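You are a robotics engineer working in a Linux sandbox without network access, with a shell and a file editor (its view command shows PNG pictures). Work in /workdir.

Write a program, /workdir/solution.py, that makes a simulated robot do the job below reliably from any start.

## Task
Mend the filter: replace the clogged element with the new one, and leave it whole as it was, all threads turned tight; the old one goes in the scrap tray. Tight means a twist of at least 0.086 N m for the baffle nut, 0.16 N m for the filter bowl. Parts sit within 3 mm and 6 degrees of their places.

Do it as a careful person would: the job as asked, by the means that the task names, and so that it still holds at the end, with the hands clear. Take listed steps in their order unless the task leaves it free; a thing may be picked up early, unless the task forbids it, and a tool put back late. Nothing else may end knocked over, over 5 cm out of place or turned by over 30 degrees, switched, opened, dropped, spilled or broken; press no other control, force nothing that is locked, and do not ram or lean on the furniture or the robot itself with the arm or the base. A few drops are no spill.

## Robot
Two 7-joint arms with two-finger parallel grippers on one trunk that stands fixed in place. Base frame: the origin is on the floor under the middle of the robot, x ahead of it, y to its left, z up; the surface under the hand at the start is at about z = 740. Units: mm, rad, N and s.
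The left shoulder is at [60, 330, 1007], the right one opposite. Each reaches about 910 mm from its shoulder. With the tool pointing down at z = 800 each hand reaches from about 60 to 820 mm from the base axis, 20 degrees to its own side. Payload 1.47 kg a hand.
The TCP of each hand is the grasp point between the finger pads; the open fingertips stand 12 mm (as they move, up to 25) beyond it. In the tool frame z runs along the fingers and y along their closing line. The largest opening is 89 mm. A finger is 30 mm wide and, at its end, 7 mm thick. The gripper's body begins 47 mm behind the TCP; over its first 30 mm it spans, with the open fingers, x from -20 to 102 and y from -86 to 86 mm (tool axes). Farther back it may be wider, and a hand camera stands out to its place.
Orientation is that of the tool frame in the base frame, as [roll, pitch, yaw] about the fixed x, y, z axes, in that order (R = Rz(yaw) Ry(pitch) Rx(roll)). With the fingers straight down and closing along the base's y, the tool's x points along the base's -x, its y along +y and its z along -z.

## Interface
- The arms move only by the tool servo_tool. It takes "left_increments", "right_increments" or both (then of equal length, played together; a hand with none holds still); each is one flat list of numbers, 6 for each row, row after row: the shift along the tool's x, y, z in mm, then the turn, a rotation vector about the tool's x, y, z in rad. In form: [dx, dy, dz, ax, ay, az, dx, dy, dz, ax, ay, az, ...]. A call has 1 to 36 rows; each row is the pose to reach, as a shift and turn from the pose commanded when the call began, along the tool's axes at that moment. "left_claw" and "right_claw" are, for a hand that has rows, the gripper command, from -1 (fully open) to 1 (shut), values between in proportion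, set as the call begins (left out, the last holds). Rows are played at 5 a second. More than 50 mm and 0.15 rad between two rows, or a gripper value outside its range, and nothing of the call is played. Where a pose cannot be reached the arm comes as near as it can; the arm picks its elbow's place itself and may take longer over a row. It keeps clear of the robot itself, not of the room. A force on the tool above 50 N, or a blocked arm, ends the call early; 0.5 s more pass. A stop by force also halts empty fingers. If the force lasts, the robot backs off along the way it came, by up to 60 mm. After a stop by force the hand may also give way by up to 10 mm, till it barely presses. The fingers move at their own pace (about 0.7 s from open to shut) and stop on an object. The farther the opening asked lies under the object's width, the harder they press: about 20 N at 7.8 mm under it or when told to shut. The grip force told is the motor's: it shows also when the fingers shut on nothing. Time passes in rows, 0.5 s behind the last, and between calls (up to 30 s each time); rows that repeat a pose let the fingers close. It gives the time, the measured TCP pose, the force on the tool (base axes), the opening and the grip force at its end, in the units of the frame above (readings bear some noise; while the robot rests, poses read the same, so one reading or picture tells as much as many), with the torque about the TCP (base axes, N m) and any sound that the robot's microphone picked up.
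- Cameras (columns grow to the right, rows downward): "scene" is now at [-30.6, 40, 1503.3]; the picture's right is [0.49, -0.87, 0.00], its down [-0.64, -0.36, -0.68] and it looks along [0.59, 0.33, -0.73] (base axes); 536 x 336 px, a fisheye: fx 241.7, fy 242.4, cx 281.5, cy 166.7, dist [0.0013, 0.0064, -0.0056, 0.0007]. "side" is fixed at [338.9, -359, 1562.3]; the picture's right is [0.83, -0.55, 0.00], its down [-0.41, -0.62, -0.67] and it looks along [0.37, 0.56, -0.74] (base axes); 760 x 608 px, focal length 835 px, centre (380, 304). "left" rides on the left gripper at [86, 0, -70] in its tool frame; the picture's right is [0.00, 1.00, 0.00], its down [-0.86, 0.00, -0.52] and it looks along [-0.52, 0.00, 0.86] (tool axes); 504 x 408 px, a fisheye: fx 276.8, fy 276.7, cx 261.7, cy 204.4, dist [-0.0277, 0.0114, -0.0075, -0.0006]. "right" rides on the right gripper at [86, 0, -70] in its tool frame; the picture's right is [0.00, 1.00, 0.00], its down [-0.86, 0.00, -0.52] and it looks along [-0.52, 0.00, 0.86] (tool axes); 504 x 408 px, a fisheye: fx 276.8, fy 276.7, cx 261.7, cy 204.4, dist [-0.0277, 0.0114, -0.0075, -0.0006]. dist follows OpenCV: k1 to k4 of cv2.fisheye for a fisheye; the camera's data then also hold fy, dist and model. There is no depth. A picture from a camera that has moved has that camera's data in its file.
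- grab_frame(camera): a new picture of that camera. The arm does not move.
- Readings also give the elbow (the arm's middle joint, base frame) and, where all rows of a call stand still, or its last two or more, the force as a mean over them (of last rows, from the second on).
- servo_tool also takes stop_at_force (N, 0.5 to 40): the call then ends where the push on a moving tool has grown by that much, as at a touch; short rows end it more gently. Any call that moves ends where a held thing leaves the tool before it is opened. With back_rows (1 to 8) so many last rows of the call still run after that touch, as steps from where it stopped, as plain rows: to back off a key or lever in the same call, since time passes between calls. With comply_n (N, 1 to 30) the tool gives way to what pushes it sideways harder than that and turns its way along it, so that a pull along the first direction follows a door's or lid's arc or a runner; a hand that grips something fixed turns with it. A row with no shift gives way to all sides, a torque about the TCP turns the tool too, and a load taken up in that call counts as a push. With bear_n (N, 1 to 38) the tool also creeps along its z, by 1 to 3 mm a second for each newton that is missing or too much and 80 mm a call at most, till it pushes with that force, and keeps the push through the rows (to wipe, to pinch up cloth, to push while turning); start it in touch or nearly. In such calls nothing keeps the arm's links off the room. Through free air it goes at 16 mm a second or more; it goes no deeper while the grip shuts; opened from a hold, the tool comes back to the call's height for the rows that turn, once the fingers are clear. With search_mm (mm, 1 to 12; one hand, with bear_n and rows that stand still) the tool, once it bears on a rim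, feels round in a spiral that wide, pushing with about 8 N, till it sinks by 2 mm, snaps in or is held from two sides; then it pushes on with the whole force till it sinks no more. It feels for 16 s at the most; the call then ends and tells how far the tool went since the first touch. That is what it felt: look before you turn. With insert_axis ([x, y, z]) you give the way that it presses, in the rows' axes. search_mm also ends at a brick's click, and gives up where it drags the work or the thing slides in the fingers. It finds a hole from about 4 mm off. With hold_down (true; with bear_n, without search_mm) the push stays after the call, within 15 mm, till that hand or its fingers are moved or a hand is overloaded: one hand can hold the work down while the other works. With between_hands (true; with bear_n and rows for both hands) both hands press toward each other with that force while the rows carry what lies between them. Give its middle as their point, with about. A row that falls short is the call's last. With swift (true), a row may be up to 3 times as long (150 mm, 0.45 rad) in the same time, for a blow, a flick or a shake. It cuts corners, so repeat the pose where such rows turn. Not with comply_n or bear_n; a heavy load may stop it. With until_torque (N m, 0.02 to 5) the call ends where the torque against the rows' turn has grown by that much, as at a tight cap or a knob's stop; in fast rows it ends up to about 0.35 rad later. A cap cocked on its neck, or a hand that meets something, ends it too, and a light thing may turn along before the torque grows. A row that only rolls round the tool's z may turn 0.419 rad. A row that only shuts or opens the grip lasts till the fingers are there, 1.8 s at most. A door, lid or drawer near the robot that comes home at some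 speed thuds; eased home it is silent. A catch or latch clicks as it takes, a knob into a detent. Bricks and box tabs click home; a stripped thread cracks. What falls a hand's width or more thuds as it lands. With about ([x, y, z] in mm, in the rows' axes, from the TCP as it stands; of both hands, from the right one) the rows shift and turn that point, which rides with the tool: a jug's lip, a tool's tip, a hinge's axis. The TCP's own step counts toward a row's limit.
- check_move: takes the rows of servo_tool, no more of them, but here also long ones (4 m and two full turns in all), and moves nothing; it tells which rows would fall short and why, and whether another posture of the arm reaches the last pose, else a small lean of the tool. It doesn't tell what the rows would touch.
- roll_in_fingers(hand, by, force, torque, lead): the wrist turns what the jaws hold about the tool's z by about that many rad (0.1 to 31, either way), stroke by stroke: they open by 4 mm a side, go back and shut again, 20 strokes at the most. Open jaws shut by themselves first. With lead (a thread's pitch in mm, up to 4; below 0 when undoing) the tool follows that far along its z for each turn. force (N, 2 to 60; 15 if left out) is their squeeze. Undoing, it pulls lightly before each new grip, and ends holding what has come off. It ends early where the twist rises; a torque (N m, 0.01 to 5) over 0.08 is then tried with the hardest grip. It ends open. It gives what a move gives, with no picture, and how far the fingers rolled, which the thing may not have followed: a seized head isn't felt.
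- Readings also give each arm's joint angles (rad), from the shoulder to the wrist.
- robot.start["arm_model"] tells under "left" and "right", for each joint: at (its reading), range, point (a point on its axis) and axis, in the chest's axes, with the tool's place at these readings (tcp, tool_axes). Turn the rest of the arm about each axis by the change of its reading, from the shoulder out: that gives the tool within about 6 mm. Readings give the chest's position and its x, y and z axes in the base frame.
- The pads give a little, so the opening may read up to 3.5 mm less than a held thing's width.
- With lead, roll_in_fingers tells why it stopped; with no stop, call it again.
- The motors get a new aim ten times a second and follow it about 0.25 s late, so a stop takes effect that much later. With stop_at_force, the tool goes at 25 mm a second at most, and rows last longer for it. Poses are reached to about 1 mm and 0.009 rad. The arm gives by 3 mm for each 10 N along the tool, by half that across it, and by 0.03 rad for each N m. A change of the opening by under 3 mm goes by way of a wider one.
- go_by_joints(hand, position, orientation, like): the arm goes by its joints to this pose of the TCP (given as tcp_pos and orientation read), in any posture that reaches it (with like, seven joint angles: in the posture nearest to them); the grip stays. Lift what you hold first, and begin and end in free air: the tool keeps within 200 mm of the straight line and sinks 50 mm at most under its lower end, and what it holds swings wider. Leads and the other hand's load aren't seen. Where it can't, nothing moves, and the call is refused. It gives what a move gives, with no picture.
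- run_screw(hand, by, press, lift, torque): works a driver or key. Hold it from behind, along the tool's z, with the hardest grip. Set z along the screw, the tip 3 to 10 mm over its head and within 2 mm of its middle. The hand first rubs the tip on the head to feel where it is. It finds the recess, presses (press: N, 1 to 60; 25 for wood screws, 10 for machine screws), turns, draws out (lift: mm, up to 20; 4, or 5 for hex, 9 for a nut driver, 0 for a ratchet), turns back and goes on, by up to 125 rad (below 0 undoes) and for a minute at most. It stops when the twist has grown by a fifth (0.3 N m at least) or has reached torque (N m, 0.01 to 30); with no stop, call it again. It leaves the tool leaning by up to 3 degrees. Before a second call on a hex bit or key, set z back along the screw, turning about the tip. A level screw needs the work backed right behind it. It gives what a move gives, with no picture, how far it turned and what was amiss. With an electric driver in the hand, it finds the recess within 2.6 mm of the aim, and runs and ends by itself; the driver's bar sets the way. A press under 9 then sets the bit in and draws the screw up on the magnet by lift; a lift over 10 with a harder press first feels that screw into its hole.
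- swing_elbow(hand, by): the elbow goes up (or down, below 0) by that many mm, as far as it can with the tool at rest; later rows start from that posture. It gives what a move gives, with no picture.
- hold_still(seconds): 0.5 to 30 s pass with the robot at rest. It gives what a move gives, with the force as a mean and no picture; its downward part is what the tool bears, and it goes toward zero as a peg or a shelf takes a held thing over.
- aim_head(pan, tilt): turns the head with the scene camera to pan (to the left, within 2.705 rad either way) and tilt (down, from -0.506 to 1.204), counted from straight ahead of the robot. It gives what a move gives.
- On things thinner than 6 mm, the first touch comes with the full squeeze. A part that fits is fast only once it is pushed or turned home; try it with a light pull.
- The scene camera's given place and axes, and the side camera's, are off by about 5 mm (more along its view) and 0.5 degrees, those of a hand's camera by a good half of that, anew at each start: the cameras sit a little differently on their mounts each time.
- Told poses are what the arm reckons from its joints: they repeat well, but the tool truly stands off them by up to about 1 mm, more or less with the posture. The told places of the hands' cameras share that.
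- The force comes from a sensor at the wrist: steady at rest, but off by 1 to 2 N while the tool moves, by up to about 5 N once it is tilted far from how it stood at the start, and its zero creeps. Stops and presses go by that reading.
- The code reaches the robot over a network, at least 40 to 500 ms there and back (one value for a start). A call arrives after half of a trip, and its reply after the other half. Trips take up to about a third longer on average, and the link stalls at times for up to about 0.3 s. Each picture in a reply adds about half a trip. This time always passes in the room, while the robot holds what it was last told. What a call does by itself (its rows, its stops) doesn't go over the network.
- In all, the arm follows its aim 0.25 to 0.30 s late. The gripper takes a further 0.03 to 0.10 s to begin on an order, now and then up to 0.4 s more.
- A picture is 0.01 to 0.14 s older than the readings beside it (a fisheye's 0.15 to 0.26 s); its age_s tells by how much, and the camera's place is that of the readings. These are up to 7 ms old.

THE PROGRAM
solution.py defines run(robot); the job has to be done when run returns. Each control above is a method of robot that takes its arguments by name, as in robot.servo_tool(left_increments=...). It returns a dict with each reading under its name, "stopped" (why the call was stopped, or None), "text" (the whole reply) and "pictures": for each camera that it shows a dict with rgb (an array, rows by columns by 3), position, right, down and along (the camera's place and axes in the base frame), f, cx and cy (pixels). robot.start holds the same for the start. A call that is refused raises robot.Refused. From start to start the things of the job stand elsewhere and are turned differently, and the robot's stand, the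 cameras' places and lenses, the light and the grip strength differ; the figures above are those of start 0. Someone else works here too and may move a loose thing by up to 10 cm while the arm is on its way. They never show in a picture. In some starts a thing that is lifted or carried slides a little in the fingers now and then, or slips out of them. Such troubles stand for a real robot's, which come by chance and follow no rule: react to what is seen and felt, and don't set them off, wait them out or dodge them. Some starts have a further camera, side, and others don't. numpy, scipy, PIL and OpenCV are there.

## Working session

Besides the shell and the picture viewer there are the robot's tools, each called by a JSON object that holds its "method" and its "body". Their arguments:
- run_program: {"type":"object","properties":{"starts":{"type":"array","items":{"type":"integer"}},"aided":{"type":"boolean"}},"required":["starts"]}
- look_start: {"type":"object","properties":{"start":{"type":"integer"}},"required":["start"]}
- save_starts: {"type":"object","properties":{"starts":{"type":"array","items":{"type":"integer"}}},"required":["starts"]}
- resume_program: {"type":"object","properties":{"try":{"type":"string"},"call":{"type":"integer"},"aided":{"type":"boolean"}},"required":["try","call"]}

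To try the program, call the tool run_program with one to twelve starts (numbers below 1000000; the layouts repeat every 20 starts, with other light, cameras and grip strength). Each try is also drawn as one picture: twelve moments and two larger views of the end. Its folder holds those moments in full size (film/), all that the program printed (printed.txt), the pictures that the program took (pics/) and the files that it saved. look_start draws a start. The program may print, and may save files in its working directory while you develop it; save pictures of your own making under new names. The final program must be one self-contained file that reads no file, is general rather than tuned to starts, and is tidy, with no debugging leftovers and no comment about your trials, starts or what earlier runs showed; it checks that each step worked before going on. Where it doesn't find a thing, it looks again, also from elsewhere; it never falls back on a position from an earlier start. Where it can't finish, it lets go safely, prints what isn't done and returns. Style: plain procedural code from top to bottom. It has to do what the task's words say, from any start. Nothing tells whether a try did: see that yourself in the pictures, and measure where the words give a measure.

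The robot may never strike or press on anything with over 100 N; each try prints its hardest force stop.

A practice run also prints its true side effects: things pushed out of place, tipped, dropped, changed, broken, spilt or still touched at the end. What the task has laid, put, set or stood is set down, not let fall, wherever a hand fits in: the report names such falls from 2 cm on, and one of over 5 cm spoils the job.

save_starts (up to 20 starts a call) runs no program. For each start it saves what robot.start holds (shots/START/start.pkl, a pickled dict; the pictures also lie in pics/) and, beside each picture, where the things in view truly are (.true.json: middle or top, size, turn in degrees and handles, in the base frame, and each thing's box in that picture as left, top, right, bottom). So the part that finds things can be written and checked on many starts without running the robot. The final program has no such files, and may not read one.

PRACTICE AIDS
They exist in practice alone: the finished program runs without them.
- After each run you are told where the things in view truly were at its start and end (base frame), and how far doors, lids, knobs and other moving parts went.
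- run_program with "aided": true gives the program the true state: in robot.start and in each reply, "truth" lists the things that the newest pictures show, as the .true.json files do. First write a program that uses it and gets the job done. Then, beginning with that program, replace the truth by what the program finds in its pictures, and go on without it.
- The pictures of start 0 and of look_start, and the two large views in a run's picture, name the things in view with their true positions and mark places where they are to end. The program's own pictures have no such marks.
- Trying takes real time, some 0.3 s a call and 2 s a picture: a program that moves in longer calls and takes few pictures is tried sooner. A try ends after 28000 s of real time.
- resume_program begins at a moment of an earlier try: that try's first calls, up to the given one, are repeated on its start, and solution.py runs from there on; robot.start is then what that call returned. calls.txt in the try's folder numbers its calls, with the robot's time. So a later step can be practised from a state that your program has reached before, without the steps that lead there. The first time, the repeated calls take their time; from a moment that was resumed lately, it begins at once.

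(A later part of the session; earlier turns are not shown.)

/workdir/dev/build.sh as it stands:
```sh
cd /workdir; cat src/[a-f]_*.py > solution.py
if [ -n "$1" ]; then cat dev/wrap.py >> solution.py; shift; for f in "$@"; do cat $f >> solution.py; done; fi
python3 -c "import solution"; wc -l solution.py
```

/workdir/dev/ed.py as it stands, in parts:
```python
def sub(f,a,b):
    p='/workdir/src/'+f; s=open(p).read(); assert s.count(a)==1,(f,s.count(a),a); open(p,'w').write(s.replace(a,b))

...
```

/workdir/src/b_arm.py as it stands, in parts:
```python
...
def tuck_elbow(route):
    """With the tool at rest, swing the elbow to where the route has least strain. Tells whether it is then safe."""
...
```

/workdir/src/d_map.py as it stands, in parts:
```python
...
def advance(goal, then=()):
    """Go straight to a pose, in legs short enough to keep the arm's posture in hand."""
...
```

```bash
cd /workdir; cat src/c_see.py src/d_map.py
```

```text
# ---------------------------------------------------------------- pictures

def in_camera(view, points):
    local = (points + state.origin - view.camera["position"]) @ view.axes
    return local @ turned(state.mount[3:]).T + state.mount[:3]


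def to_pixels(camera, local):
    """The fisheye's projection of points in its own axes."""
    off_axis = np.hypot(local[..., 0], local[..., 1]) + 1e-9
    angle = np.arctan2(off_axis, local[..., 2])
    scale = angle * np.polyval([*camera["dist"][::-1], 1], np.minimum(angle, 1.3) ** 2) / off_axis
    return local[..., :2] * scale[..., None] * [camera["f"], camera["fy"]] + [camera["cx"], camera["cy"]]


def sample(image, pixels):
    return cv2.remap(image, pixels.astype(np.float32), None, cv2.INTER_LINEAR)


def ramp(value, zero, one):
    return np.clip((value - zero) / (one - zero), 0, 1)


def bench_colour(rgb):
    """The commonest colour in the upper part of a picture of the bench."""
    pixels = rgb[10:250:3, 60:-60:3].reshape(-1, 3) + 8.0
    warmth = np.log(pixels[:, 0] / pixels[:, 2])
    middle = np.median(warmth)
    for reach in (0.1, 0.06, 0.04, 0.04):
        near = np.abs(warmth - middle) < reach
        middle = np.median(warmth[near])
    return np.median(pixels[near], axis=0)


def make_view(camera, hand, width):
    """Sort a picture's pixels by colour, with the bench as the grey card, and mask the gripper."""
    relative = ((cv2.GaussianBlur(camera["rgb"].astype(float), (0, 0), 0.7) + 8) / state.bench).astype(np.float32)
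    red, light, blue = np.moveaxis(np.log(relative), 2, 0)
    warm, green = red - blue, light - (red + blue) / 2
    benchlike = np.float32((np.abs(warm) < 0.1) & (light > -0.3))
    warm_around, light_around = (cv2.blur(benchlike * value, (91, 91)) / (cv2.blur(benchlike, (91, 91)) + 0.1)
                                 for value in (warm, light))
    cool = ramp(cv2.GaussianBlur(warm, (0, 0), 0.8) - np.minimum(warm_around, 0.02), -0.03, -0.09)
    plain = ramp(warm, -0.6, -0.4) * ramp(warm, 0.2, 0.1)
    bright, dark = ramp(light - light_around, 0.1, 0.25), ramp(light, -0.65, -1.0)
    colours = dict(
        blue=ramp(warm, -0.35, -0.75),
        red=ramp(green, -0.15, -0.3) * ramp(warm, 0.1, 0.3),
        brass=ramp(warm, 0.15, 0.4) * ramp(green, 0.0, 0.1),
        brown=ramp(warm, 0.08, 0.18) * ramp(green, -0.3, -0.15) * ramp(green, 0.1, 0.04) * ramp(light, -0.2, -0.5),
        black=plain * np.maximum(dark, cool * ramp(light, -0.3, -0.6)),
        white=plain * np.maximum(bright, cool * (1 - dark)),
        clear=plain * np.maximum(cool, dark),
        bench=(1 - cool) * (1 - dark) * ramp(green, -0.1, -0.05))
    colours = {name: cv2.morphologyEx(share, cv2.MORPH_OPEN, np.ones((3, 3))) for name, share in colours.items()}
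    view = SimpleNamespace(camera=camera, colours=colours,
                           axes=np.column_stack([camera["right"], camera["down"], camera["along"]]),
                           shades=np.dstack([relative[..., 1], 2 * (relative[..., 0] - relative[..., 2])]))
    view.visible = np.zeros(light.shape, np.float32)
    view.visible[4:-45, 4:-4] = 1
    for corners in finger_blocks(width):
        pixels = to_pixels(camera, in_camera(view, hand[:3] + corners @ tool_axes(hand).T))
        cv2.fillConvexPoly(view.visible, cv2.convexHull(pixels.astype(np.int32)), 0)
    view.visible = cv2.erode(view.visible, np.ones((9, 9)))
    patches = ndimage.label(colours["bench"] > 0.7)[0]
    colours["bench"] *= (patches > 0) & (np.bincount(patches.ravel())[patches] > 1500)
    return view


# ---------------------------------------------------------------- finding things in pictures

def outline(view, corners, count=48):
    """Points spread over the outline of a convex piece, and their outward normals in the picture."""
    pixels = to_pixels(view.camera, in_camera(view, corners))
    first = cv2.convexHull(pixels.astype(np.float32), returnPoints=False).ravel()
    second = np.roll(first, -1)
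    sides = pixels[second] - pixels[first]
    lengths = np.linalg.norm(sides, axis=1) + 1e-9
    along = (np.arange(count) + 0.5) * lengths.sum() / count
    side = np.searchsorted(np.cumsum(lengths), along)
    left = ((np.cumsum(lengths)[side] - along) / lengths[side])[:, None]
    normals = sides[side, ::-1] * [1, -1] / lengths[side, None]
    return left * corners[first[side]] + (1 - left) * corners[second[side]], normals


def match_edges(view, colour, corners, middle, reach):
    """Look up to reach mm across the outline for where the colour ends.

    Gives, for each visible point, the edge's offset in pixels, its strength, and how the point
    moves with the six freedoms of the thing and the six of the camera.
    """
    points, normals = outline(view, corners)
    local = in_camera(view, points)
    pixels = to_pixels(view.camera, local)
    span = np.ceil(max(1.5, reach * view.camera["f"] / np.linalg.norm(local[0])) * 2) / 2
    steps = np.arange(-span - 3, span + 3.1, 0.5)
    across = pixels[:, None] + steps[:, None] * normals[:, None]
    drop = ndimage.correlate1d(sample(view.colours[colour], across), [0.2] * 5 + [0] * 3 + [-0.2] * 5)[:, 6:-6]
    slope = np.linalg.norm(np.gradient(sample(view.shades, across), axis=1), axis=2)[:, 6:-6]
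    steps = steps[6:-6]
    response = np.maximum(drop, 0) * (slope + 1e-3) * np.exp(-0.5 * (steps / span) ** 2)
    best = response.argmax(axis=1)
    peak = response ** 4 * (np.abs(steps - steps[best, None]) <= 1) + 1e-20
    offsets = peak @ steps / peak.sum(axis=1)
    shift = ((to_pixels(view.camera, local[:, None] + 0.1 * np.eye(3)) - pixels[:, None]) @ normals[..., None])[..., 0] / 0.1
    world_shift = shift @ view.axes.T
    moves = np.hstack([world_shift, np.cross(points - middle, world_shift), shift, np.cross(local, shift)])
    seen = sample(view.visible, pixels[None])[0] > 0.5
    return offsets[seen], np.maximum(drop[np.arange(len(best)), best], 0)[seen], moves[seen]


def fit(name, place, views, freedom, reaches):
    """Pull a thing's outline onto the edges in the pictures. Gives its place and the share of it that fits.

    freedom: how readily it shifts along and turns about x, y, z; six more entries free the camera's mount.
    """
    middle, axes = place
    freedom = np.r_[freedom, np.zeros(12 - len(freedom))]
    for reach in reaches:
        pieces = [[np.concatenate(column) for column in
                   zip(*(match_edges(view, colour, middle + corners @ axes.T, middle, reach) for view in views))]
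                  for colour, corners in LOOKS[name]]
        offsets, strength, moves = (np.concatenate(column) for column in zip(*pieces))
        moves, change = moves * freedom, np.zeros(12)
        for tolerance in (2 * reach, reach, reach / 2):
            weighted = moves.T * strength / (1 + ((offsets - moves @ change) / tolerance) ** 2)
            change = np.linalg.solve(weighted @ moves + np.eye(12), weighted @ offsets)
        change *= freedom
        middle, axes = middle + change[:3], turned(change[3:6]) @ axes
        state.mount = state.mount + change[6:]
    shares = [np.sum(strength / (1 + (offsets / 1.2) ** 2)) / max(len(offsets), 30 * len(views))
              for offsets, strength, _ in pieces]
    return (middle, axes), float(np.mean(shares))


def cell_of(points):
    cells = np.rint((np.asarray(points)[..., :2] - GRID[0, 0]) / CELL).astype(int)
    return tuple(np.moveaxis(np.clip(cells, 0, np.array(GRID.shape[:2]) - 1), -1, 0))


def distance_from(point):
    return np.linalg.norm(GRID - point[:2], axis=2)


def from_above(view, colour, height):
    """For each cell of the grid at this height: how much the picture shows the colour there, and whether it sees it."""
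    pixels = to_pixels(view.camera, in_camera(view, np.dstack([GRID, np.full(GRID.shape[:2], height)])))
    seen = sample(view.visible, pixels)
    return sample(view.colours[colour], pixels) * seen, seen


def likely_spots(name, views, region, count):
    """Where in the region the pictures agree on a patch of about the thing's colour and size."""
    colour, corners = LOOKS[name][0]
    size = round(np.ptp(corners[:, 0]) / CELL)
    shown, seen = np.sum([from_above(view, colour, min(25, np.ptp(corners[:, 2]) / 2)) for view in views], axis=0)
    patch = (shown / (seen + 0.3)) ** 2
    score = (ndimage.gaussian_filter(patch, 0.35 * size) - ndimage.gaussian_filter(patch, 0.8 * size)) * region
    peaks = (score == ndimage.maximum_filter(score, size)) & (score > 0.02)
    return list(GRID[peaks][np.argsort(-score[peaks])[:count]])


def resting_places(name, xy):
    """The ways in which the thing could rest on the bench at this spot."""
    if name not in PARTS:
        height = TRAY_RIM / 2 if name == TRAY else 0
        return [(np.r_[xy, height], turned([0, 0, yaw])) for yaw in np.arange(8) * np.pi / 8]
    return [(np.r_[xy, height], turned([0, 0, yaw]) @ turned([0, tilt, 0]))
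            for tilt, height in PARTS[name].rests
            for yaw in np.arange(10 if 0 < tilt < 3 else 1) * np.pi / 5]


def best_fit(name, guesses, views, freedom):
    """The best fit that can be had from these guesses of the place, as (place, share that fits)."""
    size = np.ptp(LOOKS[name][0][1][:, 0])
    rough = sorted((fit(name, place, views, freedom, (4 + size / 5, 4 + size / 7, 3 + size / 12, 4, 2))
                    for place in guesses), key=lambda found: -found[1])
    return max((fit(name, place, views, freedom, FINE) for place, _ in rough[:8]),
               key=lambda found: found[1] + 0.04 * (tilt_of(found[0]) < 0.01), default=(None, 0))


def tilt_of(place):
    return np.arccos(np.clip(place[1][2, 2], -1, 1))


# ---------------------------------------------------------------- the map of the bench

def carve(view):
    """Space through which a picture shows bare bench is empty."""
    for empty, level in zip(state.empty, LEVELS):
        empty |= from_above(view, "bench", level)[0] > 0.8


def find_bench_edges(views):
    """The front edge and the side wall are the longest straight borders of the bench's colour."""
    shown, seen = np.sum([from_above(view, "bench", 0) for view in views], axis=0)
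    along_y, along_x = (ndimage.gaussian_filter1d(np.mean(shown / (seen + 0.5), axis), 1.5, order=1) for axis in (0, 1))
    state.front, state.wall = GRID[along_x.argmax(), along_y.argmin()]


def on_bench():
    return (GRID[..., 0] > state.front + 6) & (GRID[..., 1] < state.wall - 6)


def under_block(place, half_x, half_y):
    local = np.abs((GRID - place[0][:2]) @ place[1][:2, :2])
    return (local[..., 0] <= half_x) & (local[..., 1] <= half_y)


def under_part(name, margin):
    """The cells under a part, and the height of its top."""
    middle, axes = state.places[name]
    corners = middle + np.vstack([corners for _, corners in LOOKS[name]]) @ axes.T
    cells = np.zeros(GRID.shape[:2], np.uint8)
    cv2.fillConvexPoly(cells, cv2.convexHull(np.column_stack(cell_of(corners)[::-1]).astype(np.int32)), 1)
    return ndimage.maximum_filter(cells, 1 + 2 * (margin // CELL)) > 0, corners[:, 2].max()


def height_map(without=None):
    """How high things stand on each cell: known ones by their shape, others as high as the pictures allow."""
    heights = np.r_[0, LEVELS[1:]][np.cumprod(~state.empty, axis=0).sum(axis=0)].astype(float)
    heights[GRID[..., 0] < state.front + 6] = 0
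    heights = np.minimum(heights, 30 + 2.5 * CELL * ndimage.distance_transform_edt(heights))  # cards lean back
    heights[GRID[..., 1] > state.wall] = LEVELS[-1]
    parts = [name for name in PARTS if name in state.places]
    shapes = [under_part(name, 0) for name in parts if name != without]
    for name in parts:
        heights[under_part(name, 8)[0]] = 0
    if FILTER in state.places:
        heights[under_block(state.places[FILTER], 52, 65)] = 0
        shapes += [(under_block(state.places[FILTER], x, y), top) for x, y, top in FILTER_BLOCKS]
    if TRAY in state.places:
        whole, floor = under_block(state.places[TRAY], 55, 55), under_block(state.places[TRAY], 49, 49)
        heights[under_block(state.places[TRAY], 63, 63)] = 0
        shapes += [(floor, TRAY_FLOOR), (whole & ~floor, TRAY_RIM)]
    for cells, top in shapes:
        heights[cells] = np.maximum(heights[cells], top)
    return heights


def hand_points(width):
    """Points all through the fingers, the gripper's body, the camera and the wrist, in the tool frame."""
    spread = np.array([np.kron(np.kron([1 - a, a], [1 - b, b]), [1 - c, c])
                       for a, b, c in product(np.linspace(0, 1, 6), repeat=3)])
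    half = 60 + 0.3 * width
    boxes = [((-20, 20), (-half, half), (-77, -47)), ((20, 102), (-32, 32), (-95, -47))]
    solids = finger_blocks(width) + [np.array(list(product(*box))) for box in boxes]
    return np.vstack([spread @ corners for corners in solids]
                     + [lathe((42, -77), (45, -110), (50, -150), (55, -200), (60, -250), (60, -300))])


def clearance(pose, points, heights):
    world = pose[:3] + points @ tool_axes(pose).T
    return np.min(world[:, 2] - heights[cell_of(world)])


def choose_pose(options, width, name, other_leans=()):
    """Of (cost, pose) options, the pose that the arm reaches easily and that leaves the hand most room."""
    def variants(pose):
        return [pose, *(np.r_[pose[:4], lean] for lean in other_leans)]

    def crowding(pose):
        return sum(weight * np.clip(1 - clearance(pose, points, higher), 0, 10) for weight, higher in swollen)

    heights, points = height_map(without=name), hand_points(width)
    heights[heights == 0] = -20
    swollen = [(weight, ndimage.maximum_filter(heights, size)) for weight, size in ((30, 1), (5, 3), (2, 5), (1, 9))]
    options = [(cost + max(map(crowding, variants(pose))), pose) for cost, pose in options]
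    best, least = None, 450
    for cost, pose in sorted(options, key=lambda option: option[0]):
        if cost < least:
            cost += 3 * max(0, max(map(strain_of_reaching, variants(pose))) - 30)
            best, least = min((best, least), (pose, cost), key=lambda option: option[1])
    if best is None:
        raise Stuck(f"the hand has no room or reach for the {name}")
    return best


def within_reach(xy, near, far):
    """The point drawn in or pushed out to lie between these distances from the shoulder."""
    shoulder = state.arm["point"][0, :2]
    distance = np.linalg.norm(xy - shoulder)
    return shoulder + (xy - shoulder) * np.clip(distance, near, far) / distance


def detour(start, end):
    """Poses to pass between two others, so as to cross upright and drawn in as far as room and reach demand."""
    if np.all(np.abs(end - start)[:4] < [30, 30, 200, 0.3]):
        return []
    heights, points = ndimage.maximum_filter(height_map(), 5), hand_points(state.now["left_width"])
    best, least = None, np.inf
    for far in range(690, 440, -30):
        ends = np.array([[*within_reach(pose[:2], 440 * (abs(pose[4]) > 0.05), far), *pose[2:4], 0]
                         for pose in (start, end)])
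        way, extra = np.linspace(*ends, 11), np.abs(ends - [start, end]).max()
        if extra < least:
            cost = (extra + 10 * max(0, 5 - min(clearance(pose, points, heights) for pose in way[1:-1]))
                    + 3 * max(0, max(map(strain_of_reaching, way[::2])) - 30))
            best, least = min((best, least), (ends, cost), key=lambda option: option[1])
    return [pose for pose, near in zip(best, (start, end)) if np.abs(pose - near).max() > 0.05]


def advance(goal, then=()):
    """Go straight to a pose, in legs short enough to keep the arm's posture in hand."""
    start = here()
    length = max(np.linalg.norm((goal - start)[:3]) / 150, abs(goal[3] - start[3]) / 2.4, abs(goal[4] - start[4]) / 0.6)
    if length < 1 and tuck_elbow([*np.linspace(start, goal, 5)[1:], *then]):
        glide(goal, 25 if state.held else 35)
    elif length > 0.15:
        advance((start + goal) / 2)
        advance(goal, then)
    else:
        raise Stuck("the arm has no safe way there")


def travel(goal, then=()):
    """Rise and cross over to above the goal, in a posture that suits it and the poses to follow."""
    rise()
    above = at_height(goal, max(goal[2], CARRY))
    for pose in detour(here(), above):
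        advance(pose)
    advance(above, [goal, *then])


# ---------------------------------------------------------------- looking

def look():
    time.sleep(0.35)  # the picture is older than the readings, so let the arm come to rest
    camera = state.robot.grab_frame(camera="left")["pictures"]["left"]
    if state.bench is None:
        state.bench = bench_colour(camera["rgb"])
    return make_view(camera, here(), state.now["left_width"])


def look_from(xy, height, turn):
    """Look with the hand over a point, or as near to that as the arm comes with ease."""
    xy = within_reach(np.minimum(xy, [np.inf, state.wall - SHELF - 135]), 450, 600)
    travel(np.r_[xy, height, bearing(xy) + turn, 0])
    view = look()
    carve(view)
    return view


def open_bench():
    """Where a loose thing can be: on the bench, and not inside something tall."""
    return on_bench() & ndimage.minimum_filter(state.empty[-3], 7) & ~under_block(state.places[FILTER], 30, 30)


def identify(name, views):
    """Search pictures taken from several sides for a loose thing, however it lies. Gives (place, share that fits)."""
    spots = likely_spots(name, views, open_bench(), 8)
    place, share = best_fit(name, [guess for xy in spots for guess in resting_places(name, xy)], views, SLIDE)
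    if name in PARTS and share < 0.75:
        raised = [(middle + [0, 0, 6], axes) for xy in spots for middle, axes in resting_places(name, xy)]
        for freedom in (PERCH, TUMBLE):
            other, other_share = best_fit(name, raised, views, freedom)
            if other_share > share + 0.07 and 5 < other[0][2] < 65:
                place, share = other, other_share
    return place, share


def find(name, near):
    """Look for a loose thing near a point, then further and further off till it is plainly seen."""
    state.places.pop(name, None)
    place, share = None, 0.45
    around = state.places[FILTER][0][:2] + list(product((-130, 90), (-170, 0, 170, 340)))
    for xy in [near, *sorted(around, key=lambda other: np.linalg.norm(other - near)), near]:
        views = [look_from(xy + shift, 230, turn) for shift, turn in (((0, 50), 0.8), ((0, -30), 2.1), ((0, 20), 3.4))]
        place, share = max((place, share), identify(name, views), key=lambda found: found[1])
        if share > PLAIN:
            break
    if place is None:
        raise Stuck(f"the {name} is nowhere to be seen")
    state.places[name] = place


def follow_shift(name, view):
    """Search a picture for a thing that has been shifted a little, and note its place. Tells whether it was found."""
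    middle, axes = state.places[name]
    spots = likely_spots(name, [view], open_bench() & (distance_from(middle) < 130), 4)
    guesses = [(np.r_[xy, middle[2]], turned([0, 0, yaw]) @ axes) for xy in spots for yaw in (-0.4, 0, 0.4)]
    place, share = best_fit(name, guesses, [view], SLIDE)
    if share > PLAIN:
        state.places[name] = place
    return share > PLAIN


def still_there(name):
    """Take a picture and follow loose things that have been shifted. Tells whether this one is where it was."""
    view, before = look(), state.places[name][0]
    carve(view)
    for other in state.places.keys() - {FILTER, name}:
        middle = state.places[other][0]
        if np.mean(from_above(view, "bench", middle[2])[0][distance_from(middle) < 8]) > 0.5:
            follow_shift(other, view)
    place, share = fit(name, state.places[name], [view], SLIDE, (5, *FINE))
    if share > PLAIN or not follow_shift(name, view):
        if share < (0.25 if np.linalg.norm(place[0] - before) < 2.5 else 0.45):
            find(name, before[:2])
            return False
        state.places[name] = place
    return np.linalg.norm(state.places[name][0] - before) < 4
```

```bash
cd /workdir; cat src/e_handle.py src/f_job.py; cat dev/wrap.py
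```

```text
# ---------------------------------------------------------------- loose parts

def usable_yaws(xy):
    return bearing(xy) + np.arange(0.3, 6.1, 0.2)


def opening_for(name, tilt=0):
    return (PARTS[name].width if tilt < 0.3 else 2 * PARTS[name].radius) + 15


def top_end(name):
    """The direction of a part's top; of an element, whichever end is higher."""
    up = state.places[name][1][:, 2]
    return -up if not PARTS[name].pitch and up[2] < 0 else up


def grip_pose(name, yaw, lean):
    """The hand pose for gripping a part where it rests."""
    part, middle = PARTS[name], state.places[name][0]
    across, _, along = tool_axes([0, 0, 0, yaw, lean]).T
    if top_end(name)[2] > 0.95:
        return np.r_[middle - part.hold * along + [0, 0, 12 * abs(np.sin(lean))], yaw, lean]
    floor = max(0, np.min((middle + LOOKS[name][0][1] @ state.places[name][1].T)[:, 2]))
    height = max(floor + 2.5 + fingertip(part.width) * np.cos(lean) + 15 * abs(np.sin(lean)), middle[2] + 8)
    depth = (height - middle[2] - 3 * across[2]) / -along[2]
    return np.r_[middle + 3 * across - depth * along, yaw, lean]


def plan_grip(name, tried):
    """Grip a standing part upright if possible, and a fallen one so that raising the camera stands it up."""
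    middle, up = state.places[name][0], top_end(name)
    if up[2] > 0.95:
        choices = [(3 * abs(yaw - 1.3) + 60 * (lean != 0) + 100 * abs(lean), yaw, lean)
                   for yaw in usable_yaws(middle) for lean in (0, -0.15, -0.3, -0.45, 0.2, 0.4, 0.6)]
    else:
        heading = np.arctan2(-up[1], -up[0])
        yaws = usable_yaws(middle) if up[2] < -0.95 else wrapped(heading + np.array([0, np.pi]), bearing(middle) + 0.1)
        choices = []
        for yaw, lean in product(yaws, (-0.45, -0.35, -0.2, 0, 0.2, 0.4, 0.6)):
            rights = up[2] < -0.95 or name == NEW or np.cos(yaw - heading) > 0
            choices.append((60 * abs(lean + 0.35) if rights and name != OLD else 60 + 60 * abs(lean), yaw, lean))
    options = [(cost, grip_pose(name, yaw, lean)) for cost, yaw, lean in choices]
    options = [(cost + 40 * sum(np.all(np.abs(pose - old) < [5, 5, 5, 0.5, 0.1]) for old in tried), pose)
               for cost, pose in options]
    return choose_pose(options, opening_for(name, np.arccos(up[2])), name)


def close_on(name):
    """Shut the fingers and tell from their opening whether they have the part."""
    part = PARTS[name]
    if part.width - 6 < set_fingers(0) < 2 * part.radius + 3:
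        state.held = name
        state.places.pop(name, None)
    return state.held == name


def release(room=14):
    state.held = None
    set_fingers(state.now["left_width"] + room)


def pick_up(name):
    """Lift a loose part. Gives the lean of the hand at which it is upright."""
    tried = []
    if name not in state.places:
        set_fingers(WIDE_OPEN)
        find(name, state.lost_at)
    for _ in range(10):
        pose = plan_grip(name, tried)
        tried.append(pose)
        travel(pose)
        set_fingers(opening_for(name, np.arccos(top_end(name)[2])))
        if not still_there(name):
            continue
        glide(at_height(pose, max(under_part(name, 0)[1] + 42, pose[2] + 45)), 20)
        if not still_there(name):
            continue
        pose = grip_pose(name, *pose[3:])
        middle, up = state.places[name][0], top_end(name) @ tool_axes(pose)
        glide(at_height(pose, here()[2] - 5))
        bumped = glide(pose, 3, stop_at_force=3) and here()[2] > pose[2] + 3
        if not bumped and close_on(name):
            state.in_hand = (middle - here()[:3]) @ tool_axes(pose) * [1, 0, 1]
            rise()
            lean = wrapped(np.arctan2(up[0], -up[2]), -2.4)
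            return wrapped(lean, -0.7) % np.pi if name == NEW and lean < -0.7 else lean
        tried.append(pose)
        set_fingers(max(state.now["left_width"] + 4, opening_for(name)))
        rise()
        find(name, middle[:2])
    raise Stuck(f"the {name} could not be gripped")


def stand_height(name, lean, tilt):
    """The height of the TCP at which the held part, tilted like this, or a fingertip meets the bench."""
    part = PARTS[name]
    foot = -np.min(LOOKS[name][0][1] @ turned([0, tilt, 0])[2]) - (tool_axes([0, 0, 0, 0, lean]) @ state.in_hand)[2]
    return max(foot, fingertip(part.width) * np.cos(lean) + 15 * abs(np.sin(lean)))


def set_down(name, pose):
    """Lower the held part till it stands, let go and rise. Tells whether it got down."""
    glide(at_height(pose, pose[2] + 45), 15)
    touch = feel_down(pose, 8)
    if touch is None or touch > 16:
        rise()
        return False
    spot = here()[:3] + tool_axes(pose) @ state.in_hand
    release()
    rise()
    state.lost_at = spot[:2]
    return True


def parking_cost(name, taken):
    """For each cell, how badly it suits a part: cramped, close to others, hard to reach, far from the filter."""
    centre, shoulder = state.places[FILTER][0], state.arm["point"][0]
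    heights = height_map()
    room = ndimage.distance_transform_edt(on_bench() & (heights == 0) & ~taken) * CELL
    headroom = ndimage.distance_transform_edt(heights < 200) * CELL
    cost = 1.5 * np.maximum(0, 70 - room) + 1000 * (room < PARTS[name].radius + 12) + np.maximum(0, 130 - headroom)
    for other in PARTS.keys() & state.places.keys() - {OLD}:
        cost += np.maximum(0, (150 if BOWL in (name, other) else 100) - distance_from(state.places[other][0]))
    return (cost + 0.15 * distance_from(centre) + 0.6 * np.maximum(0, np.abs(distance_from(shoulder) - 530) - 80)
            + 0.2 * np.maximum(0, GRID[..., 1] - shoulder[1] + 180) + np.maximum(0, centre[1] - 60 - GRID[..., 1]))


def park(name, upright_lean=0.0):
    """Stand the held part on a free piece of bench, or lay it so that the next grip can stand it up."""
    part = PARTS[name]
    lean = float(np.clip(upright_lean, -0.45, LEAN_FORTH))
    stands = abs(upright_lean - lean) < 0.85 * np.arctan2(part.radius, part.height / 2)
    if not stands:
        lean = float(np.clip(upright_lean - np.sign(upright_lean) * part.rests[1][0], -0.45, LEAN_FORTH))
    height, taken = stand_height(name, lean, upright_lean - lean), np.zeros(GRID.shape[:2], bool)
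    for _ in range(6):
        cost = parking_cost(name, taken)
        dips = cost == ndimage.minimum_filter(cost, 9)
        options = [(cost[cell_of(xy)] + 3 * abs(yaw - 1.8), np.r_[xy, height + 1, yaw, lean])
                   for xy in GRID[dips][np.argsort(cost[dips])[:12]] for yaw in usable_yaws(xy)]
        pose = choose_pose(options, state.now["left_width"] + 15, name, [0 if stands else LEAN_BACK])
        travel(pose * [1, 1, 1, 1, lean < 0.3])
        shown, seen = from_above(look(), "bench", 2)
        spot = distance_from(pose) < part.radius
        if np.sum((seen - shown)[spot] > 0.7) < 0.15 * spot.sum():
            travel(pose)
            if set_down(name, pose):
                if abs(lean) < 0.5 and lean == upright_lean:
                    state.places[name] = np.r_[state.lost_at, part.height / 2], np.eye(3)
                    still_there(name)
                return
        taken |= spot
    raise Stuck(f"there is no free place for the {name}")


def fetch(name):
    """Get a loose part into the upright hand, by way of the bench if it has fallen over or is hard to get at."""
    for _ in range(7):
        upright_lean = pick_up(name)
        if abs(upright_lean) < 0.02 and abs(here()[4]) < 0.05 and abs(state.now["left_width"] - PARTS[name].width) < 3:
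            return
        park(name, upright_lean)
    raise Stuck(f"the {name} could not be stood up")


def in_tray():
    return OLD in state.places and under_block(state.places[TRAY], 48, 48)[cell_of(state.places[OLD][0])]


def scrap(name, upright_lean=0.0):
    """Set the held part down in the scrap tray, and see where it stands."""
    for _ in range(6):
        middle, axes = state.places[TRAY]
        options = [(np.hypot(x, y) + 3 * abs(yaw - 1.3) + 200 * abs(lean),
                    np.r_[(middle + axes @ [x, y, 0])[:2], TRAY_FLOOR + 1 + stand_height(name, lean, upright_lean - lean),
                          yaw, lean])
                   for x, y, lean in product((-20, 0, 20), (-20, 0, 20), (0, -0.2, -0.4)) for yaw in usable_yaws(middle)]
        pose = choose_pose(options, state.now["left_width"] + 15, name)
        travel(pose)
        if not still_there(TRAY):
            continue
        glide(at_height(pose, pose[2] + 45), 15)
        if still_there(TRAY) and set_down(name, pose):
            state.places[name] = np.r_[state.lost_at, TRAY_FLOOR + PARTS[name].height / 2], np.eye(3)
            still_there(name)
            return
    raise Stuck(f"the {name} could not be set down in the tray")


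# ---------------------------------------------------------------- work on the filter

def on_axis(height, turn=0.0):
    """The upright hand pose on the filter's axis, this far into the wrist's stroke."""
    centre = state.places[FILTER][0]
    return np.r_[centre[:2], height, bearing(centre) + STROKE_START + turn, 0]


def home_height(name):
    """The height of the TCP when it holds the part in its place on the filter."""
    part = PARTS[name]
    return part.seat + part.height / 2 + part.hold


def whole_stroke(name):
    return [on_axis(home_height(name), turn) for turn in np.linspace(0, STROKE, 7)]


def feel_top(name):
    """Touch the part on the filter from above. Gives how far it stands proud of its place, or None if it is off."""
    part = PARTS[name]
    width = 0 if part.pitch else 14  # an element is touched on both sides of the stud
    pose = on_axis(part.seat + part.height + fingertip(width))
    travel(at_height(pose, pose[2] + 30), then=whole_stroke(name) if part.pitch else ())
    set_fingers(width)
    proud = feel_down(pose, 5)
    glide(at_height(pose, here()[2] + 12))
    return proud


def holds_fast(height):
    """Pull lightly on the held part. If a thread holds it, go back to this height."""
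    pose = here()
    fast = glide(at_height(pose, pose[2] + 10), 1.2, stop_at_force=4) or measured()[0][2] < pose[2] + 4
    if fast:
        glide(at_height(pose, height))
    return fast


def draw_off(name):
    if glide(at_height(here(), CARRY), 5, stop_at_force=12):
        raise Mishap(f"the {name} is caught on the filter")


def lower_onto_filter(pose):
    """Lower the held part over the stud, feeling round if it lands on an edge. Gives how far it stays proud."""
    proud = feel_down(pose, 4)
    for _ in range(2):
        if proud is not None and proud > 1.8:
            play(np.zeros((3, 6)), bear_n=4, search_mm=4)
            proud = measured()[0][2] - pose[2]
    return proud


def regrip(name, height, turn):
    """Open the fingers, turn the wrist to this point of its stroke, and grip again."""
    state.held = None
    pose = on_axis(height, turn)
    roll(pose[3] - here()[3], wait=4, width=opening_for(name))
    glide(pose)
    if not close_on(name):
        raise Mishap(f"the {name} is no longer on the filter")


def lift_off(name, proud):
    """Grip the topmost part on the filter, undo its thread if it has one, and lift it clear."""
    part, height = PARTS[name], home_height(name) + max(0, proud)
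    set_fingers(opening_for(name) + 6)
    glide(on_axis(height), 4, stop_at_force=4)
    if not close_on(name):
        raise Mishap(f"the fingers found no hold on the {name}")
    state.in_hand = np.array([0, 0, part.hold])
    if part.pitch:
        roll(0.2, step=0.04)
        for _ in range(int(part.turns * 2 * np.pi / STROKE) + 5):
            angle = on_axis(0, STROKE)[3] - here()[3]
            lead = part.pitch * angle / (2 * np.pi)
            roll(angle, lead)
            height += lead
            if not holds_fast(height):
                break
            regrip(name, height, 0)
        else:
            raise Stuck(f"the {name} does not come undone")
    draw_off(name)


def tighten(name, zero):
    """Turn on in small steps till the part's torque is reached, the stroke is used up, or it turns freely."""
    for count in range(14):
        torque = state.now["left_moment"][2] - zero
        if torque >= PARTS[name].tight:
            return True
        if here()[3] < on_axis(0, -0.25)[3] or (count > 2 and torque < 0.04):
            break
        roll(-0.05, step=0.03)
    return False


def screw_on(name):
    """Start the held part on its thread and turn it home. Tells whether it came tight."""
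    part = PARTS[name]
    travel(on_axis(CARRY, STROKE), then=whole_stroke(name)[::-1])
    zero, turns_left, caught = state.now["left_moment"][2], part.turns, False
    if lower_onto_filter(on_axis(home_height(name) + part.pitch * part.turns, STROKE)) is None:
        return False
    play(np.zeros((5, 6)), bear_n=2)
    for _ in range(int(part.turns * 2 * np.pi / STROKE) + 6):
        start, height = here()[3], here()[2]
        angle = on_axis(0)[3] - start
        stopped = roll(angle, part.pitch * angle / (2 * np.pi), 0.41 if turns_left > 1.3 else 0.15, until_torque=0.07)
        turns = (start - here()[3]) / (2 * np.pi)
        turns_left -= turns
        if stopped and tighten(name, zero):
            return True
        if not caught and not holds_fast(height - part.pitch * turns):
            return False
        caught = True
        regrip(name, home_height(name) + part.pitch * max(0, turns_left), STROKE)
    raise Mishap(f"the {name} turns without coming tight")


def slide_on(name):
    """Lower the held element onto its seat. Tells whether it got over the stud."""
    pose = on_axis(home_height(name))
    travel(pose)
    proud = lower_onto_filter(pose)
    return proud is None or proud < 25


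def recover(mishap):
    """After a slip: open the hand, rise, and let the part come to rest."""
    print(f"Trying again: {mishap}.")
    state.held, state.lost_at = None, here()[:2]
    set_fingers(WIDE_OPEN)
    rise()
    note(state.robot.hold_still(seconds=4))


# ---------------------------------------------------------------- the job

def survey():
    """Find the filter, true up the hand camera on it, feel the bench's height, and find the loose things."""
    clear_right_arm()
    views = []
    for xy in ((470, 60), (560, 20), (400, 200), (560, 250), (400, -120)):
        views.append(look_from(np.array(xy), 330, 0.9))
        spots = likely_spots(FILTER, views[-1:], 1, 6)
        guesses = [guess for xy in spots for shift in (0, 20) for guess in resting_places(FILTER, xy + [shift, 0])]
        place, share = best_fit(FILTER, guesses, views[-1:], PERCH)
        if share > 0.5:
            break
    else:
        raise Stuck("the filter is nowhere to be seen")
    centre = place[0][:2]
    views += [look_from(centre + [20, 170], 290, 0.8), look_from(centre + [40, -30], 290, 2.0)]
    for height, turn in ((250, 3.6), (CARRY, 5.9), (CARRY, 4.2), (CARRY, 2.7), (CARRY, STROKE_START)):
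        travel(np.r_[centre, height, bearing(centre) + turn, 0])
        views.append(look())
    place, share = fit(FILTER, (np.r_[centre, 0], place[1]), views, SLIDE + MOUNT, (10, 8, 6, 4, *FINE))
    if share < 0.5:
        raise Stuck("the filter could not be located exactly")
    state.places[FILTER] = place
    proud = feel_top(BOWL)
    if proud is None:
        raise Stuck("the filter bowl is not where it was seen")
    state.origin = state.origin + [0, 0, proud]
    state.aim = measured()
    state.places[FILTER] = fit(FILTER, place, views, SLIDE + MOUNT, (8, 5, *FINE))[0]
    state.empty[:] = False
    find_bench_edges(views)
    for view in views:
        carve(view)
    glide(at_height(here(), CARRY + 20), width=WIDE_OPEN)
    for name in (TRAY, NEW):
        state.places[name], share = identify(name, views[:-4])
        if share < PLAIN:
            find(name, state.places[name][0][:2] if share > 0.35 else centre + [0, 100])


def take_off(name, put=park):
    """Take a part off the filter, if it is on, and put it down. Tells whether it was put down by hand."""
    for _ in range(4):
        proud = feel_top(name)
        if proud is None:
            return False
        try:
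            lift_off(name, proud)
            put(name)
            return True
        except Mishap as mishap:
            recover(mishap)
    raise Stuck(f"the {name} could not be taken off")


def remove(name):
    if not take_off(name):
        set_fingers(WIDE_OPEN)
        find(name, state.lost_at)


def discard(name):
    done = take_off(name, scrap)
    for _ in range(4):
        if done and in_tray():
            return
        try:
            scrap(name, pick_up(name))
            done = True
        except Mishap as mishap:
            recover(mishap)
    raise Stuck(f"the {name} is not in the scrap tray")


def install(name):
    """Put a loose part in its place on the filter, and make sure by touch that it is all the way down."""
    for _ in range(5):
        try:
            fetch(name)
            if screw_on(name) if PARTS[name].pitch else slide_on(name):
                release()
                proud = feel_top(name)
                if proud is not None and abs(proud) < 2:
                    return
            else:
                draw_off(name)
                park(name)
                continue
        except Mishap as mishap:
            recover(mishap)
        take_off(name)
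    raise Stuck(f"the {name} does not go into its place")


def withdraw():
    """Set down or let go of whatever is held, and take the hand clear."""
    if state.held:
        feel_down(at_height(here(), 30), 5)
        release()
    rise()
    glide(at_height(here(), CARRY + 80), width=WIDE_OPEN)


def run(robot):
    vars(state).update(
        robot=robot, now=robot.start, chest=np.array(robot.start["chest position"]),
        arm={key: np.array(value) for key, value in robot.start["arm_model"]["left"].items()},
        origin=np.array([0, 0, 740.0]), mount=np.zeros(6), front=400, wall=535, bench=None, held=None, places={},
        empty=np.zeros((len(LEVELS) - 1, *GRID.shape[:2]), bool))
    state.aim = measured()
    state.lost_at = here()[:2]
    steps = [(remove, BOWL), (remove, NUT), (discard, OLD), (install, NEW), (install, NUT), (install, BOWL)]
    try:
        survey()
        while steps:
            action, name = steps[0]
            action(name)
            steps.pop(0)
        print("The filter is mended.")
    except (Stuck, Mishap, robot.Refused) as reason:
        print(f"Stopped: {reason}. Not done:", ", ".join(f"{action.__name__} the {name}" for action, name in steps))
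    try:
        withdraw()
    except (Stuck, Mishap, robot.Refused) as reason:
        print(f"The hand could not be taken clear: {reason}.")


# ======== dev wrapper
import sys as _sys, pickle as _pk, traceback as _tb
_LOG=[]; _T={}; _depth=[0]; _EV=[]; _mx={'out':0,'F':0}
def _r(x):
    if isinstance(x,np.ndarray): return np.round(x,2).tolist() if x.size<8 else '..'
    if isinstance(x,(float,np.floating)): return round(float(x),2)
    if isinstance(x,tuple): return tuple(_r(y) for y in x)
    if isinstance(x,list): return '[%d]'%len(x)
    if callable(x): return x.__name__
    return x
def _trace(n):
    f=globals()[n]
    def g(*a,**k):
        print(' '*_depth[0]+'>',n,*[_r(x) for x in a]); _depth[0]+=1
        try: v=f(*a,**k)
        finally: _depth[0]-=1
        if v is not None: print(' '*_depth[0]+'<',n,_r(v),(_r(tilt_of(v[0])) if n=='best_fit' and v[0] else ''))
        if n=='recover': _EV.append('recover(%s)'%str(a[0])[4:40])
        if n=='find': _EV.append('find(%s err%d tilt%d/%s)'%(a[0][:4],np.linalg.norm(state.places[a[0]][0]+state.origin-_T.get(a[0],{}).get('centre',0)),np.degrees(tilt_of(state.places[a[0]])),_T.get(a[0],{}).get('tilt')))
        if n=='pick_up' and abs(v)>.02: _EV.append('lean%.2f'%v)
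        if n=='feel_top': _EV.append('%s'%_r(v))
        if n=='still_there' and not v: _EV.append('moved(%s)'%a[0][:7])
        if n=='tighten' and v: _EV.append('M%.2f'%(state.now['left_moment'][2]-a[1]))
        if n in('screw_on','slide_on','set_down','close_on') and not v: _EV.append('FAIL '+n)
        return v
    g.__name__=n; globals()[n]=g
for _n in 'survey remove discard install take_off lift_off screw_on slide_on tighten feel_top feel_down holds_fast recover fetch park scrap set_down pick_up plan_grip close_on find identify still_there best_fit travel withdraw lower_onto_filter'.split(): _trace(_n)
class _Robot:
    def __init__(s,r): s.r=r; s.start=r.start; s.Refused=r.Refused; s.n=0
    def __getattr__(s,name):
        def call(**k):
            if '_hook' in globals(): _hook(s,name,k)
            r=getattr(s.r,name)(**k); s.n+=1
            for t in r.get('truth',[]):
                if 'centre' in t: _T[t['name']]=t
            ind=' '*_depth[0]
            if name=='grab_frame':
                _LOG.append(dict(tag='%d'%s.n,pic=r['pictures']['left'],hand=here(),w=state.now['left_width'],truth=dict(_T),mount=state.mount,origin=state.origin,places=dict(state.places)))
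                print(ind+'#%d PIC %d'%(s.n,len(_LOG)-1),[(n[:3],[int(x) for x in t['centre']],t['tilt']) for n,t in _T.items() if n in LOOKS]); return r
            q=np.array(r['left_joint angles']); P,A,_,_=arm_chain(q); out=[int((P[1]-135*A[1])[1]),int((P[3]+145*A[3])[1]+25),int((P[5]+100*A[5])[1])]
            if s.n>8 and FILTER in state.places: _mx['out']=max(_mx['out'],max(out)-round(state.places[FILTER][0][1]))
            _mx['F']=max(_mx['F'],round(float(np.linalg.norm(r['left_contact_force']))))
            p=np.array(r['left_tcp_pos']); R=Rotation.from_euler('xyz',r['left_orientation']).as_matrix(); ih=''
            if state.held in _T: ih='IN %s %s'%(np.round((np.array(_T[state.held]['centre'])-p)@R).astype(int),_T[state.held]['tilt'])
            print(ind+'#%d'%s.n,name[:5],{a[:9]:_r(b) for a,b in k.items() if a not in('hand','position','orientation')},'t',r['time'],_r(p-state.origin),'y%.2f'%np.arctan2(-R[0,1],R[1,1]),'F',r['left_contact_force'],'M',r['left_moment'][2],'w',r['left_width'],'q',np.round(q[[0,1,6]],1),out,ih,(r['stopped'] or '')[11:75])
            x=[l for l in r['text'].split('\n') if not l.startswith(('time','left','right','chest','head','stopped','hardest','stops so'))]
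            if x: print(ind+'  X',x); _EV.extend(l[:40] for l in x if 'leant' in l or 'heard' in l)
            return r
        return call
_run=run
def run(robot):
    so=_sys.stdout; _sys.stdout=open('log.txt','w'); rb=_Robot(robot)
    try: _run(rb); '_after' in globals() and _after()
    except Exception: _tb.print_exc(file=_sys.stdout); _EV.append('EXC '+_tb.format_exc()[-200:])
    finally:
        _pk.dump(_LOG,open('log.pkl','wb')); _pk.dump({k:v for k,v in vars(state).items() if k not in('robot','now')},open('state.pkl','wb')); _sys.stdout.close(); _sys.stdout=so
    print([l.strip()[:150] for l in open('log.txt') if l.startswith(('The ','Stopped'))],'calls',rb.n,'pics',len(_LOG),_mx,' '.join(_EV))
```

```bash
cd /workdir; cat dev/ed.py; python3 - <<'E'
import sys; sys.path.insert(0,'dev')
from ed import *
sub('d_map','''tuck_elbow([*np.linspace(start, goal, 5)[1:], *then])''','''tuck_elbow([*np.linspace(start, goal, 7)[1:], *then])''')
sub('d_map','''advance(above, [goal, *then])''','''advance(above, [(above + goal) / 2, goal, *then])''')
E
sh dev/build.sh dev
```

```text
def sub(f,a,b):
    p='/workdir/src/'+f; s=open(p).read(); assert s.count(a)==1,(f,s.count(a),a); open(p,'w').write(s.replace(a,b))

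def func(f,name,new):
    p='/workdir/src/'+f; s=open(p).read(); i=s.index('def '+name+'('); j=s.find('\n\n\n',i)
    open(p,'w').write(s[:i]+new.strip('\n')+(s[j:] if j>0 else '\n'))
1213 solution.pyTraceback (most recent call last):
  File "<stdin>", line 3, in <module>
  File "/workdir/dev/ed.py", line 2, in sub
    p='/workdir/src/'+f; s=open(p).read(); assert s.count(a)==1,(f,s.count(a),a); open(p,'w').write(s.replace(a,b))
                           ~~~~^^^
FileNotFoundError: [Errno 2] No such file or directory: '/workdir/src/d_map'
```

```bash
cd /workdir; python3 - <<'E'
import sys; sys.path.insert(0,'dev')
from ed import *
sub('d_map.py','''tuck_elbow([*np.linspace(start, goal, 5)[1:], *then])''','''tuck_elbow([*np.linspace(start, goal, 7)[1:], *then])''')
sub('d_map.py','''advance(above, [goal, *then])''','''advance(above, [(above + goal) / 2, goal, *then])''')
E
sh dev/build.sh dev
```

```text
1213 solution.py
```

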